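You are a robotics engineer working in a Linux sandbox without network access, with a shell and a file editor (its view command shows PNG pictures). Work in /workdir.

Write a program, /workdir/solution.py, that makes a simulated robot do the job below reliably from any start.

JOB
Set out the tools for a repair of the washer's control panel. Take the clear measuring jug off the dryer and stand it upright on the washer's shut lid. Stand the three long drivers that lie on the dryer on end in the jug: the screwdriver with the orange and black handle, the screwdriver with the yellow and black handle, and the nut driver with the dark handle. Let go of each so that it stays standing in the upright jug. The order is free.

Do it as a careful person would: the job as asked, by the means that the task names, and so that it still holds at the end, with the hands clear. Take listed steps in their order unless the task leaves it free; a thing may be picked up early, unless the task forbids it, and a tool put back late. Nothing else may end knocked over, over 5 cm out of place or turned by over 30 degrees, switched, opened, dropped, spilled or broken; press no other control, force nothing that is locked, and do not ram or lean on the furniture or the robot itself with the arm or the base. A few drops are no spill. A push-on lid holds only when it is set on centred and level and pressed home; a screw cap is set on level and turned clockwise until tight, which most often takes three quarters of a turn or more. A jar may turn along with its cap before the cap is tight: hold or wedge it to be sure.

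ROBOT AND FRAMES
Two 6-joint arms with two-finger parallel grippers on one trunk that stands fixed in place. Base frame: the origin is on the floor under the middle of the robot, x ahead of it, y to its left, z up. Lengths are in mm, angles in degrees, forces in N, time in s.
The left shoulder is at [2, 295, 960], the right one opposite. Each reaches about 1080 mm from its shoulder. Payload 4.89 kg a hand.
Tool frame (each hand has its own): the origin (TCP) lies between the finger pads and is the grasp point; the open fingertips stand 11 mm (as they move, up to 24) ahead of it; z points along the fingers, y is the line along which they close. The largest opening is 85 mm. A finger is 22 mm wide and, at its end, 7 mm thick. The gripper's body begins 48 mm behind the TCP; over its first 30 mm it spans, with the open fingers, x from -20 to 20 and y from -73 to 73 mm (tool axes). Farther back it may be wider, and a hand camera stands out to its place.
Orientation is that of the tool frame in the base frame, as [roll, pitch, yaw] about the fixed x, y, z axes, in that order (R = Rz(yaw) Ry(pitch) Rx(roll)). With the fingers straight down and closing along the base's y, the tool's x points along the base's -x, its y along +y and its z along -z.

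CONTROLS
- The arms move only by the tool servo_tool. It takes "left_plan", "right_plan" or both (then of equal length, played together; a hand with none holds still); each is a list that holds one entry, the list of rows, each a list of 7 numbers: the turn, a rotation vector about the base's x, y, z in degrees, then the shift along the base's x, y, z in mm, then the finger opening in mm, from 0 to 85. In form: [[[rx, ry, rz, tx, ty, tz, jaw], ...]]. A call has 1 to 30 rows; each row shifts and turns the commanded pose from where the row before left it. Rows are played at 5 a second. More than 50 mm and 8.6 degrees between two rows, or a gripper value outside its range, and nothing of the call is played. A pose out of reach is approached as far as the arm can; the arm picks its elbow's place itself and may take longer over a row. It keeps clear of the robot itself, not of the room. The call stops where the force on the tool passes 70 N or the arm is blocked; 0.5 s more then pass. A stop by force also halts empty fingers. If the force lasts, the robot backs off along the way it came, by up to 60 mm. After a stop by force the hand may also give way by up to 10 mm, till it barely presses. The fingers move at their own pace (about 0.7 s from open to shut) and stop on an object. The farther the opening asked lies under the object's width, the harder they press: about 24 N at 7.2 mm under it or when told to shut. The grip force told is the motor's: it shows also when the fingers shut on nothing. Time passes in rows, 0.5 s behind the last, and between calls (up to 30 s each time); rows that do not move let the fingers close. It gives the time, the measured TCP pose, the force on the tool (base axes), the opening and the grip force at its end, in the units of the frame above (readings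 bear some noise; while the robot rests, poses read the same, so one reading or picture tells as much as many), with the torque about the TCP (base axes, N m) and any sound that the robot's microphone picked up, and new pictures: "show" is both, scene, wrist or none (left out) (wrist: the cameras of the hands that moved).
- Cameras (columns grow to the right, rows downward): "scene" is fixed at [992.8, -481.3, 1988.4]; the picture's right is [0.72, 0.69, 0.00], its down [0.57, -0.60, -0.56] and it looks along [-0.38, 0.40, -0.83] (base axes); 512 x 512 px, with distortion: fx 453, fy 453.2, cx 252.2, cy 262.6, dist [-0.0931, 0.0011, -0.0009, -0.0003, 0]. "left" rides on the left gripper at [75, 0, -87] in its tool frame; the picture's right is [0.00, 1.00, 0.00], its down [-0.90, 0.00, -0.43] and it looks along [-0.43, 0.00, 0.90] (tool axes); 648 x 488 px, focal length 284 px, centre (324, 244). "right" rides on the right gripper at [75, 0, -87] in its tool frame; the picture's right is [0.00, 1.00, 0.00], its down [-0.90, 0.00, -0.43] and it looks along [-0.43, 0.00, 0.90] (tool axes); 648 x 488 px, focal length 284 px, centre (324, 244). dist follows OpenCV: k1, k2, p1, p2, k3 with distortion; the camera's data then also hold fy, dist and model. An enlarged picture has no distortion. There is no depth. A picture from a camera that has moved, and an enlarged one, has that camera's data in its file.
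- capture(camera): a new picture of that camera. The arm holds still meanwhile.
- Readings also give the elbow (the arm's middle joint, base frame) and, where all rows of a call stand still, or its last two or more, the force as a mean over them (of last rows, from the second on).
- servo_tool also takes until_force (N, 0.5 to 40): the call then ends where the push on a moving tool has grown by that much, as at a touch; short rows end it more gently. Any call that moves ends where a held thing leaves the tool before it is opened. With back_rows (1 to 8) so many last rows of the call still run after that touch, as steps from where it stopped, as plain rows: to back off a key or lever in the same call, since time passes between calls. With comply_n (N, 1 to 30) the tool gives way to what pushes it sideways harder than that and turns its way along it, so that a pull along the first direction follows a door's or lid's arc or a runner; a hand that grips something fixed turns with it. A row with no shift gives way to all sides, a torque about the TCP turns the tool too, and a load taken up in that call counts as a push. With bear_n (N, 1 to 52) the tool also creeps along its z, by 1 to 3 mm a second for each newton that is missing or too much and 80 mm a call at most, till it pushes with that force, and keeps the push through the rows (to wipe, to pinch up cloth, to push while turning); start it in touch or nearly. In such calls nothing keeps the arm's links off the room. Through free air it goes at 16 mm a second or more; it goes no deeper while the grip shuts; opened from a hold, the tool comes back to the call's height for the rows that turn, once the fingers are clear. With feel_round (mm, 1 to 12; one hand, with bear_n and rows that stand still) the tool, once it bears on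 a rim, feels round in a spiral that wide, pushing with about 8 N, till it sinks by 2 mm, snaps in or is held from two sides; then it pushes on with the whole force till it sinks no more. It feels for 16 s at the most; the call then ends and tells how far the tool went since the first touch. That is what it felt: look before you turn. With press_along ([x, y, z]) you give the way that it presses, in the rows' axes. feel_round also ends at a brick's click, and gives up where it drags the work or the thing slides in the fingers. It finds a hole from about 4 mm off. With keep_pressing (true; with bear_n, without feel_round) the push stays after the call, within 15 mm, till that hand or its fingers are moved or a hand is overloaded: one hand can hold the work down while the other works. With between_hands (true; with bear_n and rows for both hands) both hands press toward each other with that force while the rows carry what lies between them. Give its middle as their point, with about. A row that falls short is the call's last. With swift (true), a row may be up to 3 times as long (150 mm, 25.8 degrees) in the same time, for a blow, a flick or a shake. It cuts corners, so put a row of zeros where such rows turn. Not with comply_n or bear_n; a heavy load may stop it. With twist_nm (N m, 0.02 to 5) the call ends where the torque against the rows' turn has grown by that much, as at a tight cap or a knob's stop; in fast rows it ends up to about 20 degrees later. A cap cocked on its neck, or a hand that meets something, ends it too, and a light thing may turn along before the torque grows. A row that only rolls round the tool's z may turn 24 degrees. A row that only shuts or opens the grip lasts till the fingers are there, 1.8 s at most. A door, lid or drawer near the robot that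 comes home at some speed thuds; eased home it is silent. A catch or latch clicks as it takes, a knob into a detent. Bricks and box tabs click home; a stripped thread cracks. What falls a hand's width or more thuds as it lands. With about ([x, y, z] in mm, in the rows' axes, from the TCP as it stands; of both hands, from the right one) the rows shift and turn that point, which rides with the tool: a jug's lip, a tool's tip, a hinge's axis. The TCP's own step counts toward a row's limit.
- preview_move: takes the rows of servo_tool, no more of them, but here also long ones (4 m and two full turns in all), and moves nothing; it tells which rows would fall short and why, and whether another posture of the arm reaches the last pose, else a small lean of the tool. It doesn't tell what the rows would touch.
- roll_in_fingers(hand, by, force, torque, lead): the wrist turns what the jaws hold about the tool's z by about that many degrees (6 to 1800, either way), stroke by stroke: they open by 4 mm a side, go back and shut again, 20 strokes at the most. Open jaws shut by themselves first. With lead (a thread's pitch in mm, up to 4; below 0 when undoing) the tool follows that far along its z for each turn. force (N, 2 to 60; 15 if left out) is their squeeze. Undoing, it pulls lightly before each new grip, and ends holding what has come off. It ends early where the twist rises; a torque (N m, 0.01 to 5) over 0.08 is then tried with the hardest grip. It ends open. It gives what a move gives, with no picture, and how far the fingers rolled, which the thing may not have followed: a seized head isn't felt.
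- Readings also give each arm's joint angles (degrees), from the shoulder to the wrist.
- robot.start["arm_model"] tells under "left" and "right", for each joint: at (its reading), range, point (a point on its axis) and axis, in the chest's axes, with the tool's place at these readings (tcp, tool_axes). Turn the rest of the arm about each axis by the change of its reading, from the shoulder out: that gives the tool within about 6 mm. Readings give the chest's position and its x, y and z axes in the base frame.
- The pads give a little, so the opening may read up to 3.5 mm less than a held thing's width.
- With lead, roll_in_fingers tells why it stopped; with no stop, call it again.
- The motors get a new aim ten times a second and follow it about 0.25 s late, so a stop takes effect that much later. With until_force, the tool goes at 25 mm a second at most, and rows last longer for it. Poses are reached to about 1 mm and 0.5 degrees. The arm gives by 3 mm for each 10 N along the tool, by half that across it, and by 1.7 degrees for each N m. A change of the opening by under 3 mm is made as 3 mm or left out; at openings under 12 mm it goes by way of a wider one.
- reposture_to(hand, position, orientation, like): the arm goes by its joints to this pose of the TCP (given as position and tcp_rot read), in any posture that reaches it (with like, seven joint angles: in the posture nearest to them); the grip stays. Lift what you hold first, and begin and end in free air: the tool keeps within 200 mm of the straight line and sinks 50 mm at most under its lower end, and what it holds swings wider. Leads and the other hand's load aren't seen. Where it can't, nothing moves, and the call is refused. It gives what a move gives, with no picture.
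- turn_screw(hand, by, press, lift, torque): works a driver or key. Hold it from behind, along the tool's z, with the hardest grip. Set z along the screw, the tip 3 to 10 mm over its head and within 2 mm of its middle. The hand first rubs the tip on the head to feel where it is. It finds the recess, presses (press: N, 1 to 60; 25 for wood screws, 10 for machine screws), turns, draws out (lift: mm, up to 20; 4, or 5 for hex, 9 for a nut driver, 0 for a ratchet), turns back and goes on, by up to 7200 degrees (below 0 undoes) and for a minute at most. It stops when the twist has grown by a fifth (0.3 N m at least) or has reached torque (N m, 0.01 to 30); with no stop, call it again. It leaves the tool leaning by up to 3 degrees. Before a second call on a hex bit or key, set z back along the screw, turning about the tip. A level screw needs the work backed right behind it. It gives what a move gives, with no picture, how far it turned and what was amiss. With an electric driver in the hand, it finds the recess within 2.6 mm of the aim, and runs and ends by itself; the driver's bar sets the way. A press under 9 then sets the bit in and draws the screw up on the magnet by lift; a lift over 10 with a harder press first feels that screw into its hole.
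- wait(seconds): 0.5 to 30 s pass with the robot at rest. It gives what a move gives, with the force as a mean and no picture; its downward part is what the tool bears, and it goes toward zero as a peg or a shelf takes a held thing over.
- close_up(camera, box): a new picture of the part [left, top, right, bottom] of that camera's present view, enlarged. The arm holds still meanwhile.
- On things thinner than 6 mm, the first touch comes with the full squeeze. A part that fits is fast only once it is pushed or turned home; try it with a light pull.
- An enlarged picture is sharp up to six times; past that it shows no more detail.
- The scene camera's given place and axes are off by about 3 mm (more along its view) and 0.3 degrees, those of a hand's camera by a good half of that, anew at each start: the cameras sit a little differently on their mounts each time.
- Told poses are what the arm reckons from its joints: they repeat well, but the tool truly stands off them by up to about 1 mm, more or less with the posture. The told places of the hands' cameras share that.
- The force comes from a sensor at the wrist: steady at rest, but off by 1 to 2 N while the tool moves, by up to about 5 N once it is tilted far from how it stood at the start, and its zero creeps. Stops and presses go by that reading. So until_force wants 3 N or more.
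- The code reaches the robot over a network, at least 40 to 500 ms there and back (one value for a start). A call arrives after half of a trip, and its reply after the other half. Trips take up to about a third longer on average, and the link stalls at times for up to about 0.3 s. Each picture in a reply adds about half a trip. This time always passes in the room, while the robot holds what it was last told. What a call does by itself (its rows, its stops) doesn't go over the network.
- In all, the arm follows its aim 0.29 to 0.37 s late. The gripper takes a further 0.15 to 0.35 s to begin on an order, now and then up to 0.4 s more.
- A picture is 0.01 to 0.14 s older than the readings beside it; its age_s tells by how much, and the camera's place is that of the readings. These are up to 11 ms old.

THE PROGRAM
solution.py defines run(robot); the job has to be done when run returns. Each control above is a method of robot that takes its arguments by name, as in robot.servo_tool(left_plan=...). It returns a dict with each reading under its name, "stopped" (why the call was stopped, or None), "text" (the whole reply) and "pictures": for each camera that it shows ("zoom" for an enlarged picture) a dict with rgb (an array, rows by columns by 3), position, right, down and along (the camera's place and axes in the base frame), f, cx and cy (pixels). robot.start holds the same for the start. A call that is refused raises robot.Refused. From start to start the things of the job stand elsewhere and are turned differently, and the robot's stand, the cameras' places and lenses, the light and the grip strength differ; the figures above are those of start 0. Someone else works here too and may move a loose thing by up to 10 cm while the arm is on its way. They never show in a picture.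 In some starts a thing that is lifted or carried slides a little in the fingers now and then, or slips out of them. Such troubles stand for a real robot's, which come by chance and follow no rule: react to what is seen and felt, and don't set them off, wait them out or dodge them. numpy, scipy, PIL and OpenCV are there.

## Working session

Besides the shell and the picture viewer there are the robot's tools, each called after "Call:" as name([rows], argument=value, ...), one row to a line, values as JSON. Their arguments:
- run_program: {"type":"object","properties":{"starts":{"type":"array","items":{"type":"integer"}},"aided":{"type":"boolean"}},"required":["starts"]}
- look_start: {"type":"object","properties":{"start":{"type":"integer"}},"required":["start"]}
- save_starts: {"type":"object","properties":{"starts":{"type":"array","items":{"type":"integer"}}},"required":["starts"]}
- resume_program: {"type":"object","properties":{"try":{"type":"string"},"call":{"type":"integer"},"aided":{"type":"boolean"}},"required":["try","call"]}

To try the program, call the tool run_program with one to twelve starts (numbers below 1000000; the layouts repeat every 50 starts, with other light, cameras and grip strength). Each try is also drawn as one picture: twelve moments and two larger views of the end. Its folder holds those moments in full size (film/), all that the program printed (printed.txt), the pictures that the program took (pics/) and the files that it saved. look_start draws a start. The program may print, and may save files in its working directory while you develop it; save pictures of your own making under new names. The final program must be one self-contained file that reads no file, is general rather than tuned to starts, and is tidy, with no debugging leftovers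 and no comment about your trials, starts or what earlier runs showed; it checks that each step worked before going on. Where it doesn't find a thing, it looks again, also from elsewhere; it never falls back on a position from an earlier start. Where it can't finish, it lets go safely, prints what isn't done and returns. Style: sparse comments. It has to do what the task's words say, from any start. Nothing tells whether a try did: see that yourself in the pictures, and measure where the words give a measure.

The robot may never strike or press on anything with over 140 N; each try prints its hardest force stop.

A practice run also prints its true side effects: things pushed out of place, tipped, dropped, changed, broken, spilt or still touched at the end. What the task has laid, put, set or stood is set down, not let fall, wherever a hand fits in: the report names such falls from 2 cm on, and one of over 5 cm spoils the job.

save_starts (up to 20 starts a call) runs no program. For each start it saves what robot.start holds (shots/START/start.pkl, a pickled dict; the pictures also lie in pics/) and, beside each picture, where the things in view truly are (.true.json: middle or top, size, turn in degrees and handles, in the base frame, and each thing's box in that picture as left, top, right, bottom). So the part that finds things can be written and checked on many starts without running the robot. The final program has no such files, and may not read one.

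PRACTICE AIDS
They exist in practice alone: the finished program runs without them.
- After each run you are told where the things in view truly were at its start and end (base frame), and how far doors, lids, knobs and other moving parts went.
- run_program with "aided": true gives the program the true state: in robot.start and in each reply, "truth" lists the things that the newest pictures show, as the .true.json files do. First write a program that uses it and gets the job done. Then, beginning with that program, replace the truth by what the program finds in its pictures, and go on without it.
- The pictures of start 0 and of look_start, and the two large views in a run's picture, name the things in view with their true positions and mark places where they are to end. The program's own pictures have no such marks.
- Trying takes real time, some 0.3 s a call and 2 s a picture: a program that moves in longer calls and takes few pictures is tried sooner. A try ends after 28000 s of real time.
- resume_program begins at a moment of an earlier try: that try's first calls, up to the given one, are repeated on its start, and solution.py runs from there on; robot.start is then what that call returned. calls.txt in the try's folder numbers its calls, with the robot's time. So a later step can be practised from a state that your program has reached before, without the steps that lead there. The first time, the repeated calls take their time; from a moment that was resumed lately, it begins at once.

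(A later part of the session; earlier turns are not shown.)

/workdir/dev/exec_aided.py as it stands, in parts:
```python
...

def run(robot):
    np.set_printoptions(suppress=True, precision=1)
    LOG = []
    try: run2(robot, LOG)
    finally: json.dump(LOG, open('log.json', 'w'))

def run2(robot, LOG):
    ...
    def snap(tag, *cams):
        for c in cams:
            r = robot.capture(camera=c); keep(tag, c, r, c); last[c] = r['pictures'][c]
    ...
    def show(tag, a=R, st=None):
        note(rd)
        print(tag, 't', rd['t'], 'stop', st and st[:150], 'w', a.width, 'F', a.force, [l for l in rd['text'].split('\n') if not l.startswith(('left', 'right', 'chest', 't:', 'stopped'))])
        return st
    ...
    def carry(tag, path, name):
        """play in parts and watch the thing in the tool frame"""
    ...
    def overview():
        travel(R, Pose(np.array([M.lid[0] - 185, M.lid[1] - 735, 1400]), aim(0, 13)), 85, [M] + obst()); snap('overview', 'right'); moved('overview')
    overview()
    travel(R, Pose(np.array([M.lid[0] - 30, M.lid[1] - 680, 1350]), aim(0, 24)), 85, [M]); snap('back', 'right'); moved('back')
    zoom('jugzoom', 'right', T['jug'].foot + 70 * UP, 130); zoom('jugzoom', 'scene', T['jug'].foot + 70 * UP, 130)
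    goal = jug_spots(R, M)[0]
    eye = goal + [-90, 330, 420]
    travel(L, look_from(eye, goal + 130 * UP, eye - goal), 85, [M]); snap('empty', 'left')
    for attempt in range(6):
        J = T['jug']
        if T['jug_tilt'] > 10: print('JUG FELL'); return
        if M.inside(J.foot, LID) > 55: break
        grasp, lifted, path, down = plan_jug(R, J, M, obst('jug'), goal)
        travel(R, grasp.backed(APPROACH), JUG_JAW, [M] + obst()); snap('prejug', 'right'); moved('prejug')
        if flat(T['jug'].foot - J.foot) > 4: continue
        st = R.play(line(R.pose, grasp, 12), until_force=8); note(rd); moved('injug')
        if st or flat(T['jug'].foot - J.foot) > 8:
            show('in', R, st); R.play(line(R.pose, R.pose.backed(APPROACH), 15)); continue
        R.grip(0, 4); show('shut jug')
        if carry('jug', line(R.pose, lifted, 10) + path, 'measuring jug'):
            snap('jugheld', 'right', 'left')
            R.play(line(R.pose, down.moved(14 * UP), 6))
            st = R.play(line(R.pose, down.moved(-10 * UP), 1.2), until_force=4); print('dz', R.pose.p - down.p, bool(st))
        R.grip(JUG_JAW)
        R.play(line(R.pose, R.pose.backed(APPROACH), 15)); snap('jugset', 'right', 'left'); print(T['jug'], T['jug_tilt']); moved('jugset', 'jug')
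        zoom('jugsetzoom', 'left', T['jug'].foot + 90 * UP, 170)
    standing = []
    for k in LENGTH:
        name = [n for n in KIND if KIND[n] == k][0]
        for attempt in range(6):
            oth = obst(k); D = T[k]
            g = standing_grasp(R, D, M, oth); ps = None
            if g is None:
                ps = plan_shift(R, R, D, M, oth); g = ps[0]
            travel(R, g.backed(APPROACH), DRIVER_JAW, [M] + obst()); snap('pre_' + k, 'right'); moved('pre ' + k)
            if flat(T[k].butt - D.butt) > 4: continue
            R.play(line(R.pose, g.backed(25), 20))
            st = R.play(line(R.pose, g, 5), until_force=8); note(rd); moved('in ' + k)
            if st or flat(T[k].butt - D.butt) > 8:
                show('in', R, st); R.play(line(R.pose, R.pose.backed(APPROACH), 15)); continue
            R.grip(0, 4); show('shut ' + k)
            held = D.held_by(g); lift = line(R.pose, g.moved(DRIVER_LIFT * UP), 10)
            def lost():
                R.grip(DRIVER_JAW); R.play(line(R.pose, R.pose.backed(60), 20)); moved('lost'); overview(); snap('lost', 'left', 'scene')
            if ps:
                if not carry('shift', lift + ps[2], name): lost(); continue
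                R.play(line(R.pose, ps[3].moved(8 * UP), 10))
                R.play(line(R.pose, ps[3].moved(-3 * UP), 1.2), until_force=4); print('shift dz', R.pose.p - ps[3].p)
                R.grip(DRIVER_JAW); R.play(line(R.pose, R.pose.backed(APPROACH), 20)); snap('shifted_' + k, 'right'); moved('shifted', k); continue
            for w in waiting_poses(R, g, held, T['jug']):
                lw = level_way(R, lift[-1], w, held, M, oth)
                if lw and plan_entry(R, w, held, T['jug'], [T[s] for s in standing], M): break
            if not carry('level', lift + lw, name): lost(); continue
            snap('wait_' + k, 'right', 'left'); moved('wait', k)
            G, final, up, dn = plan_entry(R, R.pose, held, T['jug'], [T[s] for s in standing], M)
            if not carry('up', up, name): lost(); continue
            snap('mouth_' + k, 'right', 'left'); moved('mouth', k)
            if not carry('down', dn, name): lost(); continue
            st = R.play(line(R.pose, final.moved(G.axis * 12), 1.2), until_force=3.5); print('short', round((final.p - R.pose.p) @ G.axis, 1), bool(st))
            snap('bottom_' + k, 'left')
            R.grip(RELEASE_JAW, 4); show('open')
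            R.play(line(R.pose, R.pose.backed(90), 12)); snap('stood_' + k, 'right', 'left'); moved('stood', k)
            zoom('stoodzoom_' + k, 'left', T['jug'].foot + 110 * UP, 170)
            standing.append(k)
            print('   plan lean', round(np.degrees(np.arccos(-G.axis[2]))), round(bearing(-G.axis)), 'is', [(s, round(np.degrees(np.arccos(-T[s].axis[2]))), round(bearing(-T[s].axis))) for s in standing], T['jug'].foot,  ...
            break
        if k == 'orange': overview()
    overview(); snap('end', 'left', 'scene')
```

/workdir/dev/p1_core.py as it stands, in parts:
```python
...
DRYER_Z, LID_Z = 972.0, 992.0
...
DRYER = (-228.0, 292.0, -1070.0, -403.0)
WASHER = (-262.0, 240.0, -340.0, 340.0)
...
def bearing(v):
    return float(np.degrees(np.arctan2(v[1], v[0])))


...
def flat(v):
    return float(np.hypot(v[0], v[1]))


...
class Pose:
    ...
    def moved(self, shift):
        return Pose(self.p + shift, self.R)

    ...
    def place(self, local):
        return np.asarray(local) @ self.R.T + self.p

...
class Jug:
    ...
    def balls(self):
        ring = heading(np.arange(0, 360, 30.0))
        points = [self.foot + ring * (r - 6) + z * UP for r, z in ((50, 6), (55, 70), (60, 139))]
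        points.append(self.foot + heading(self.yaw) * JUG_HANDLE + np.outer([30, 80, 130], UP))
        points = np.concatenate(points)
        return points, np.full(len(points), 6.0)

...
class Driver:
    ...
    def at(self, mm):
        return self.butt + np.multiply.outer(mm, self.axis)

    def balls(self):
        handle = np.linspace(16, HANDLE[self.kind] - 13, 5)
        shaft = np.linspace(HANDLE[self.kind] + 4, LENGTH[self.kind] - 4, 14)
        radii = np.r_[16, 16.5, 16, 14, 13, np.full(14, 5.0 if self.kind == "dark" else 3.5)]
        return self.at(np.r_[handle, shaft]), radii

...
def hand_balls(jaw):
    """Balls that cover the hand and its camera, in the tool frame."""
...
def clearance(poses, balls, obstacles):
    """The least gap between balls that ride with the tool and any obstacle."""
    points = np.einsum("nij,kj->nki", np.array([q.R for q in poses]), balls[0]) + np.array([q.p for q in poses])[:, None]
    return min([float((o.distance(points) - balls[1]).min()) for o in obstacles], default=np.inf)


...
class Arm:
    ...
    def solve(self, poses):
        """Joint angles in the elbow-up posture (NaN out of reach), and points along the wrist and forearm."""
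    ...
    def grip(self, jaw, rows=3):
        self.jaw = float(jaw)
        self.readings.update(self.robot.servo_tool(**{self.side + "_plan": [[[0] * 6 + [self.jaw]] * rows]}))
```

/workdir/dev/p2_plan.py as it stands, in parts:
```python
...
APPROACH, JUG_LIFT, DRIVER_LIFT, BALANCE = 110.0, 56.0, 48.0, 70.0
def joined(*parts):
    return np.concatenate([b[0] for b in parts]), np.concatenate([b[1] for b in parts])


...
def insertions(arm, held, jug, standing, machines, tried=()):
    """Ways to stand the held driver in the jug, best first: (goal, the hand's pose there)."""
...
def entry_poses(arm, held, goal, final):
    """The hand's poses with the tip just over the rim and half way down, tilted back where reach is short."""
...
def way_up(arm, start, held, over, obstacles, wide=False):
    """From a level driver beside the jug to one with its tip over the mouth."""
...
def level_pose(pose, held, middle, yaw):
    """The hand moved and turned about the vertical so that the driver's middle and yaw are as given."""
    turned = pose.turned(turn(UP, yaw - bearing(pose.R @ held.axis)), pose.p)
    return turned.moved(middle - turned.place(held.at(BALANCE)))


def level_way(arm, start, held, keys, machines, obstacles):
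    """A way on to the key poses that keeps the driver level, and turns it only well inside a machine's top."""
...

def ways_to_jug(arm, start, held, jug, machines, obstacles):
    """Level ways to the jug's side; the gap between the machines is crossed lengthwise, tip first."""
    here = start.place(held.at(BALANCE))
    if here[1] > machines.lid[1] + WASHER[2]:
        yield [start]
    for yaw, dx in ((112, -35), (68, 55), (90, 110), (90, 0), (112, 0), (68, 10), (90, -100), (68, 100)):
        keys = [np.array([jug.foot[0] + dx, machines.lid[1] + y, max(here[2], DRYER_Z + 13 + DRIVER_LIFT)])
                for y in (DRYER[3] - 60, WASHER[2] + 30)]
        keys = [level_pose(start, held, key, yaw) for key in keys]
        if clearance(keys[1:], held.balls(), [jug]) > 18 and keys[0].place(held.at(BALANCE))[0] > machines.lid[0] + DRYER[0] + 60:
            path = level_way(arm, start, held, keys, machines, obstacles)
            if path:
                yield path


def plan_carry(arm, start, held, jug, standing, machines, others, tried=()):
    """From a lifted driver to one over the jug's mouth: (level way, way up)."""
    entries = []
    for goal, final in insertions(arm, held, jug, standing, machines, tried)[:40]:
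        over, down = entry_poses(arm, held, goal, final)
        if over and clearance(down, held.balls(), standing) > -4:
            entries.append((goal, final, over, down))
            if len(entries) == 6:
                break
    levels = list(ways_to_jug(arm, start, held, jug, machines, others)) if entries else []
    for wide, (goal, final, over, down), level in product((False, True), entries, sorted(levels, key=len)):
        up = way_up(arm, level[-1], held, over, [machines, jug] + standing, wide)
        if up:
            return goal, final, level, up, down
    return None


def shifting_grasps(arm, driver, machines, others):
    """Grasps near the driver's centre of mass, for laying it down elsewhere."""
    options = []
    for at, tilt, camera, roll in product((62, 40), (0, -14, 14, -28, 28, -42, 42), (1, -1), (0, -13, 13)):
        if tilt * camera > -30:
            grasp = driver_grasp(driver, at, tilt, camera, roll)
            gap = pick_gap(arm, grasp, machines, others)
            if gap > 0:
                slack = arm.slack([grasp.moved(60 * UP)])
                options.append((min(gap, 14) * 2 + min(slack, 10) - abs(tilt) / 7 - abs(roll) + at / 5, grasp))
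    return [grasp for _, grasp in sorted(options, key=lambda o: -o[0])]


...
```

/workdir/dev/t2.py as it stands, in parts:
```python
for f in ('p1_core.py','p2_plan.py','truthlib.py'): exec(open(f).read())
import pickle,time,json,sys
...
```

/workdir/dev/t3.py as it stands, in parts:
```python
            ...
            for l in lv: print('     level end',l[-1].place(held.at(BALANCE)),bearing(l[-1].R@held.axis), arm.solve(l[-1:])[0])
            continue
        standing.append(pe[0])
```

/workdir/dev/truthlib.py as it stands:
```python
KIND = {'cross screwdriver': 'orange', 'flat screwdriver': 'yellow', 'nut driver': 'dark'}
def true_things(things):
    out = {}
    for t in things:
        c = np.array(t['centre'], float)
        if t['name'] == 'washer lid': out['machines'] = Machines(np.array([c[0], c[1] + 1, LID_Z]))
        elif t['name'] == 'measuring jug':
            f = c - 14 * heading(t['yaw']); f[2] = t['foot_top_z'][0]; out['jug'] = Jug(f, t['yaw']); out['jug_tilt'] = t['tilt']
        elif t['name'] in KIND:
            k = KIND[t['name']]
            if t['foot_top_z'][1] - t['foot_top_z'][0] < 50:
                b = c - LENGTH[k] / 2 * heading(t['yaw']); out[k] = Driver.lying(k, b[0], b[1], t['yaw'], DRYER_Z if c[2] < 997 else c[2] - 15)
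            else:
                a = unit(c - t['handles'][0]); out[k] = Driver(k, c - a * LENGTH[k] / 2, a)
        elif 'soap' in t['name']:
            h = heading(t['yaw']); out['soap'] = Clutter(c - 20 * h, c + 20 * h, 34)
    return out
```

```bash
cd /workdir/dev && cat >> t3.py <<'EOF'
EOF
python3 - <<'EOF'
import re
s=open('/workdir/dev/t3.py').read()
s=s.replace("            continue\n","""            for (a,b),e in list(zip(ins,ent))[:6]:
                print('     entry',bearing(-a.axis),e[0].p,arm.solve([e[0]])[0], clearance(e[1],held.balls(),standing), clearance([e[0]],joined(hand_balls(32),held.balls()),standing+[jug]))
            for yaw, dx in ((112, -35),(112,0),(90,-100)):
                keys = [np.array([jug.foot[0] + dx, M.lid[1] + y, DRYER_Z + 13 + DRIVER_LIFT]) for y in (DRYER[3] - 60, WASHER[2] + 30)]
                keys = [level_pose(start, held, key, yaw) for key in keys]
                print('   key',yaw,dx,arm.solve(keys)[0],clearance(keys[1:], held.balls(), [jug]),[clearance(keys,joined(hand_balls(32),held.balls()),[o]) for o in oth+[M]])
            break
""")
open('/workdir/dev/t3.py','w').write(s)
EOF
python3 t3.py 13 17
```

```text
13 lid [733. 500. 992.] jug Jug(foot=array([653., 322., 992.]), yaw=-112.58385214162581)
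   yellow insertions 151 entries 40 levels 3 [643. -56. 990.] -85.0
     level end [ 708.  190. 1033.] 68.0 [[ 25.  34.  77. 146.  62. 146.]]
     level end [ 763.  190. 1033.] 90.0 [[ 20.  47.  51. 116.  50. 116.]]
     level end [ 753.  190. 1033.] 68.0 [[ 23.  39.  69. 141.  61. 144.]]
     entry 156.36845339086204 [ 541.  351. 1341.] [[ 53.  40.  35. 132. 104. -13.]] 19.743325325240082 27.340125528593788
     entry 156.36845339086204 [ 525.  359. 1334.] [[ 56.  40.  37. 136. 109. -16.]] 21.02526966664861 26.434786554927083
     entry 156.36845339086204 [ 521.  367. 1331.] [[ 60.  47.  29. 135. 125.  -3.]] 21.02526966664868 26.364247484111914
     entry 171.36845339086204 [ 534.  345. 1342.] [[ 53.  39.  37. 131. 102. -15.]] 21.487251954168872 26.619117958257064
     entry 156.36845339086204 [ 536.  359. 1339.] [[ 58.  47.  26. 130. 121.   0.]] 19.743325325240082 27.261525099069807
     entry 156.36845339086204 [ 548.  344. 1344.] [[ 48.  39.  34. 126.  87. -26.]] 19.743325325240082 27.429510173467932
   key 112 -35 [[ 11.  28.  76.  94.  48.  75.]
 [ 23.  38.  62. 101.  47.  91.]] 1.5598337289434951 [302.5104380096832, 1.5598337289434951, 61.659548201557826, 27.53248106237762]
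   key 112 0 [[10. 32. 69. 91. 48. 74.]
 [22. 43. 54. 97. 47. 90.]] -4.670567732411598 [317.7467535047876, -4.670567732411598, 29.433109328021864, 27.53248106237762]
   key 90 -100 [[ 12.  11. 105. 127.  48. 106.]
 [ 27.  24.  91. 137.  52. 124.]] 43.70165730688268 [243.28012548448544, 43.70165730688268, 81.58880270645948, 27.17441867304317]
17 lid [733. 400. 992.] jug Jug(foot=array([653., 222., 992.]), yaw=208.87884413584328)
   yellow insertions 156 entries 40 levels 3 [ 674. -464.  990.] 79.0
     level end [ 708.   90. 1033.] 68.0 [[ 17.  27.  88. 145.  58. 138.]]
     level end [ 763.   90. 1033.] 90.0 [[ 13.  39.  63. 114.  48. 107.]]
     level end [ 753.   90. 1033.] 68.0 [[ 16.  32.  80. 142.  57. 137.]]
     entry 122.27208211044477 [ 582.  293. 1346.] [[ 50.  41.  28. 116. 106. -11.]] 17.696137520403322 27.49458618071293
     entry 122.27208211044477 [ 577.  302. 1343.] [[ 54.  48.  17. 112. 123.   3.]] 17.696137520403322 27.398584104823996
     entry 122.27208211044477 [ 589.  285. 1349.] [[ 44.  40.  26. 110.  89. -25.]] 17.696137520403255 27.599024609729632
     entry 122.27208211044477 [ 572.  311. 1340.] [[ 52.  45.  20. 112. 113. -12.]] 13.854678643664077 26.57443864115669
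     entry 137.27208211044479 [ 582.  292. 1349.] [[ 49.  44.  19. 108. 103. -11.]] 18.966513081534732 27.489934287368854
     entry 122.27208211044477 [ 546.  315. 1326.] [[ 59.  45.  33. 131. 134.  -3.]] 13.85467864366403 26.28847741252684
   key 112 -35 [[ 2. 23. 81. 87. 50. 64.]
 [15. 31. 73. 97. 47. 81.]] 1.3447772194145315 [159.27391512510525, 1.3447772194145315, 64.90417422954522, 27.53248106237762]
   key 112 0 [[ 2. 28. 74. 84. 50. 64.]
 [14. 35. 65. 93. 47. 80.]] -4.670567732411492 [165.84493462736222, -4.670567732411492, 33.341978054326525, 27.53248106237762]
   key 90 -100 [[  1.   5. 109. 115.  47.  91.]
 [ 18.  15. 101. 132.  49. 113.]] 5.34162284554543 [147.438020398143, 5.34162284554543, 86.02043892141275, 27.17441867304317]
```

```bash
cd /workdir/dev && python3 - <<'EOF'
s=open('p2_plan.py').read()
old=s[s.index("def ways_to_jug("):s.index("def shifting_grasps(")]
new='''def ways_to_jug(arm, start, held, jug, machines, obstacles):
    """Level ways to the jug's side; the gap between the machines is crossed lengthwise, tip first."""
    here = start.place(held.at(BALANCE))
    if here[1] > machines.lid[1] + WASHER[2]:
        yield [start]
    for yaw, dx in ((112, -35), (68, 55), (90, 110), (90, 0), (112, 0), (68, 10), (90, -100), (68, 100), (112, -70), (125, -40)):
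        keys = [np.array([jug.foot[0] + dx, machines.lid[1] + y, max(here[2], DRYER_Z + 13 + DRIVER_LIFT)])
                for y in (DRYER[3] - 60, WASHER[2] + 30)]
        poses = [level_pose(start, held, key, yaw) for key in keys]
        if clearance(poses[1:], held.balls(), [jug]) > 18 and keys[0][0] > machines.lid[0] + DRYER[0] + 60:
            path = level_way(arm, start, held, poses, machines, obstacles)
            if path:
                yield path


def entries(arm, held, jug, standing, machines, tried=(), count=6):
    """The best ways into the jug: (goal, the hand's pose there, its pose over the mouth, the way down)."""
    found = []
    for goal, final in insertions(arm, held, jug, standing, machines, tried):
        over, down = entry_poses(arm, held, goal, final)
        alike = sum(flat(goal.butt - other.butt) < 35 for other, *_ in found)
        if over and alike < 2 and clearance(down, held.balls(), standing) > -4:
            found.append((goal, final, over, down))
            if len(found) == count:
                break
    return found


def plan_carry(arm, start, held, jug, standing, machines, others, tried=()):
    """From a lifted driver to one over the jug's mouth: (goal, the hand's pose there, level way, way up, way down)."""
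    ways_in = entries(arm, held, jug, standing, machines, tried)
    levels = sorted(ways_to_jug(arm, start, held, jug, machines, others), key=len) if ways_in else []
    for wide, starts in ((False, levels), (True, levels), (True, [[start]])):
        for (goal, final, over, down), level in product(ways_in, starts):
            up = way_up(arm, level[-1], held, over, [machines] + others, wide)
            if up:
                return goal, final, level, up, down
    return None


'''
s=s.replace(old,new)
open('p2_plan.py','w').write(s)
EOF
time python3 t2.py
```

```text
0 goal [ -80. -178.    0.] r=880 pitch 25 off 72 cam -0.4| t43 lw14 y112 up21 a-60 l17 c11/99 | shift15 t43 lw12 y112 up26 a75 l17 c18/18 | t29 lw24 y125 up22 a-150 l22 c25/12 | 1.3s
1 goal [ -80. -178.    0.] r=950 pitch 33 off 88 cam -0.5| t43 lw62 y125 up20 a-90 l18 c9/99 | t43 lw16 y112 up31 a90 l22 c13/6 | t36 lw24 y112 up23 a-150 l22 c22/-1 | 1.0s
2 goal [ -48. -107.    0.] r=878 pitch 15 off -84 cam -0.3| shift33 t43 lw10 y68 up33 a60 l17 c11/99 | t43 lw36 y125 up20 a-75 l17 c18/18 | t36 lw20 y125 up25 a150 l22 c25/12 | 1.2s
3 goal [ -64. -142.    0.] r=875 pitch 15 off -86 cam -0.3| shift17 t43 lw16 y68 up25 a-60 l17 c11/99 | t36 lw34 y125 up25 a60 l17 c16/16 | t43 lw31 y112 up24 a-165 l22 c28/12 | 1.3s
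4 goal [ -48. -107.    0.] r=878 pitch 15 off -84 cam -0.3| shift10 t43 lw11 y68 up34 a60 l17 c11/99 | t43 lw41 y125 up20 a-75 l17 c18/18 | t43 lw40 y125 up25 a150 l22 c26/12 | 1.2s
5 goal [-32. -71.   0.] r=878 pitch 15 off 86 cam -0.3| t29 lw35 y125 up25 a60 l17 c9/99 | t43 lw13 y112 up21 a-75 l17 c18/18 | t43 lw20 y90 up28 a150 l22 c26/12 | 0.8s
6 goal [ -48. -107.    0.] r=876 pitch 15 off -84 cam -0.3| shift21 t43 lw14 y90 up32 a60 l17 c11/99 | t43 lw30 y125 up19 a-75 l17 c18/18 | t29 lw26 y112 up26 a150 l22 c25/12 | 1.1s
7 goal [ -64. -142.    0.] r=878 pitch 15 off 86 cam -0.3| t43 lw32 y125 up20 a-60 l17 c11/99 | shift10 t43 lw10 y90 up28 a75 l17 c18/18 | t43 lw19 y90 up24 a-150 l22 c26/12 | 1.2s
8 goal [ -64. -142.    0.] r=878 pitch 25 off -87 cam -0.4| shift16 t43 lw15 y68 up25 a-60 l17 c11/99 | t43 lw15 y112 up31 a75 l17 c18/18 | t43 lw25 y112 up23 a-150 l22 c26/12 | 1.2s
9 goal [ -48. -107.    0.] r=878 pitch 25 off 83 cam -0.4| shift15 t43 lw15 y90 up33 a60 l17 c11/99 | shift23 t43 lw10 y90 up24 a-75 l17 c18/18 | t43 lw14 y90 up28 a150 l22 c26/12 | 1.3s
10 goal [ -48. -107.    0.] r=878 pitch 25 off -98 cam -0.4| t43 lw11 y68 up33 a60 l17 c11/99 | t43 lw10 y112 up21 a-75 l17 c18/18 | t36 lw22 y125 up25 a150 l22 c25/12 | 0.9s
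11 goal [ -48. -107.    0.] r=878 pitch 15 off 99 cam -0.3| t43 lw38 y125 up25 a60 l17 c11/99 | t43 lw20 y112 up21 a-75 l17 c18/18 | t43 lw16 y90 up28 a150 l22 c26/12 | 1.0s
12 goal [ -48. -107.    0.] r=878 pitch 15 off 84 cam -0.3| shift8 t43 lw12 y68 up26 a-60 l17 c11/99 | t43 lw14 y112 up28 a75 l17 c18/18 | t43 lw26 y125 up21 a-150 l22 c26/12 | 1.2s
13 goal [ -80. -178.    0.] r=950 pitch 33 off -97 cam -0.5| shift17 t43 lw13 y112 up24 a-90 l18 c9/99 | t43 lw47 y112 up27 a90 l22 c13/6 | t43 lw41 y112 up23 a-150 l22 c22/-1 | 1.5s
14 goal [ -80. -178.    0.] r=960 pitch 33 off -88 cam -0.5| t43 lw16 y112 up27 a90 l17 c10/99 | t43 lw48 y125 up21 a-105 l17 c19/20 | t43 lw23 y112 up25 a-180 l17 c27/7 | 1.6s
15 goal [ -48. -107.    0.] r=878 pitch 25 off 87 cam -0.4| shift32 t43 lw11 y90 up33 a60 l17 c11/99 | t43 lw38 y125 up20 a-75 l17 c18/18 | t43 lw30 y125 up25 a150 l22 c26/12 | 1.2s
16 goal [ -64. -142.    0.] r=878 pitch 15 off -99 cam -0.3| t43 lw37 y125 up20 a-60 l17 c11/99 | t43 lw11 y112 up31 a75 l17 c18/18 | t43 lw23 y90 up24 a-150 l22 c26/12 | 1.0s
17 goal [ -80. -178.    0.] r=874 pitch 25 off 98 cam -0.4| t43 lw61 y68 up23 a-60 l17 c11/99 | t43 lw19 y68 up29 a-150 l17 c18/11 | t43 lw35 y68 up40 a75 l22 c26/12 | 5.6s
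18 goal [ -80. -178.    0.] r=874 pitch 25 off -83 cam -0.4| shift29 t43 lw13 y112 up21 a-60 l17 c11/99 | shift34 t43 lw16 y112 up28 a75 l17 c18/18 | t43 lw14 y112 up23 a-150 l22 c26/12 | 1.9s
19 goal [ -80. -178.    0.] r=960 pitch 33 off -88 cam -0.5| shift25 t43 lw14 y112 up27 a90 l17 c10/99 | shift23 t43 lw10 y112 up22 a-105 l17 c19/20 | t43 lw21 y112 up25 a-180 l17 c27/7 | 1.6s
20 goal [-32. -71.   0.] r=878 pitch 15 off -84 cam -0.3| t43 lw50 y125 up26 a60 l17 c11/99 | t43 lw25 y125 up20 a-75 l17 c18/18 | t43 lw27 y125 up25 a150 l22 c26/12 | 1.0s
21 goal [-32. -71.   0.] r=878 pitch 15 off -86 cam -0.3| t43 lw13 y68 up31 a60 l17 c11/99 | t43 lw14 y112 up21 a-75 l17 c18/18 | t43 lw21 y68 up32 a150 l22 c26/12 | 1.0s
22 goal [ -48. -107.    0.] r=878 pitch 15 off 86 cam -0.3| t43 lw16 y68 up33 a60 l17 c11/99 | t43 lw18 y68 up25 a-75 l17 c18/18 | t43 lw16 y68 up33 a150 l22 c26/12 | 1.4s
23 goal [ -48. -107.    0.] r=878 pitch 15 off 84 cam -0.3| t29 lw35 y112 up27 a60 l17 c9/99 | shift16 t43 lw12 y112 up21 a-75 l17 c18/18 | t43 lw31 y125 up25 a150 l22 c26/12 | 1.0s
24 goal [ -48. -107.    0.] r=878 pitch 15 off 86 cam -0.3| shift20 t43 lw12 y90 up33 a60 l17 c11/99 | shift10 t43 lw17 y90 up24 a-75 l17 c18/18 | t43 lw36 y125 up25 a150 l22 c26/12 | 1.5s
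25 goal [ -48. -107.    0.] r=878 pitch 15 off -86 cam -0.3| t43 lw53 y125 up25 a60 l17 c11/99 | shift24 t43 lw10 y90 up24 a-75 l17 c18/18 | t43 lw12 y112 up26 a150 l22 c26/12 | 1.3s
26 goal [ -48. -107.    0.] r=876 pitch 25 off 87 cam -0.4| shift11 t43 lw10 y112 up27 a60 l17 c11/99 | t43 lw21 y68 up25 a-75 l17 c18/18 | t43 lw19 y90 up27 a150 l22 c26/12 | 1.4s
27 goal [ -64. -142.    0.] r=875 pitch 15 off 84 cam -0.3| t36 lw35 y125 up25 a60 l17 c10/99 | t43 lw14 y112 up20 a-75 l17 c18/18 | t43 lw31 y125 up25 a150 l22 c26/12 | 0.9s
28 goal [ -48. -107.    0.] r=878 pitch 15 off 86 cam -0.3| t43 lw37 y125 up20 a-60 l17 c11/99 | t43 lw16 y112 up28 a75 l17 c18/18 | t43 lw24 y68 up30 a-150 l22 c26/12 | 1.3s
29 goal [ -80. -178.    0.] r=880 pitch 15 off -84 cam -0.3| shift13 t43 lw16 y112 up21 a-60 l17 c11/99 | t43 lw33 y112 up26 a75 l17 c18/18 | t43 lw32 y112 up23 a-150 l22 c26/12 | 1.4s
real	0m41.772s
user	0m41.874s
sys	0m0.072s
```

```bash
cd /workdir/dev && python3 - <<'EOF'
s=open('exec_aided.py').read()
old=s[s.index("            for w in waiting_poses"):s.index("            if not carry('up'")]
new='''            if not carry('lift', lift, name): lost(); continue
            snap('lifted_' + k, 'right')
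            G, final, lw, up, dn = plan_carry(R, R.pose, held, T['jug'], [T[s] for s in standing], M, oth)
            if not carry('level', lw, name): lost(); continue
            snap('wait_' + k, 'right'); moved('wait', k)
'''
s=s.replace(old,new)
s=s.replace("R.grip(0, 4); show('shut jug')","snap('atjug', 'right'); R.grip(0, 4); show('shut jug'); snap('shutjug', 'right')")
s=s.replace("R.grip(0, 4); show('shut ' + k)","snap('at_' + k, 'right'); R.grip(0, 4); show('shut ' + k)")
s=s.replace("        print(tag, 't', rd['t']","        (print if st or 'lost' in tag else note_)(tag, 't', rd['t']")
s=s.replace("def run(robot):","def note_(*a):\n    with open('notes.txt','a') as f: print(*a,file=f)\n\ndef run(robot):")
s=s.replace("print('dz'","note_('dz'").replace("print('shift dz'","note_('shift dz'").replace("print('short'","note_('short'").replace("print('   plan lean'","note_('   plan lean'").replace("print(T['jug'], T['jug_tilt'])","note_(T['jug'], T['jug_tilt'])")
s=s.replace("for attempt in range(6):\n            oth","for attempt in range(12):\n            oth")
open('exec_aided.py','w').write(s)
EOF
cat p1_core.py p2_plan.py truthlib.py exec_aided.py > ../solution.py && python3 -c "import ast;ast.parse(open('/workdir/solution.py').read())"; ls ../runs; ls ../runs/005_start3 ../runs/005_start3/pics | head -50
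```

```text
003_start0
004_start22
005_start0
005_start1
005_start2
005_start3
005_start4
005_start5
006_start4
007_start3
007_start4
../runs/005_start3:
calls.txt
film
film.png
log.json
pics
printed.txt
solution.py

../runs/005_start3/pics:
000_left.json
000_left.png
000_right.json
000_right.png
000_scene.json
000_scene.png
002_left.json
002_left.png
005_right.json
005_right.png
006_scene.json
006_scene.png
008_right.json
008_right.png
010_right.json
010_right.png
012_zoom.json
012_zoom.png
013_zoom.json
013_zoom.png
016_left.json
016_left.png
018_right.json
018_right.png
026_right.json
026_right.png
028_left.json
028_left.png
029_right.json
029_right.png
030_left.json
030_left.png
036_right.json
036_right.png
037_left.json
037_left.png
039_zoom.json
039_zoom.png
041_right.json
041_right.png
```

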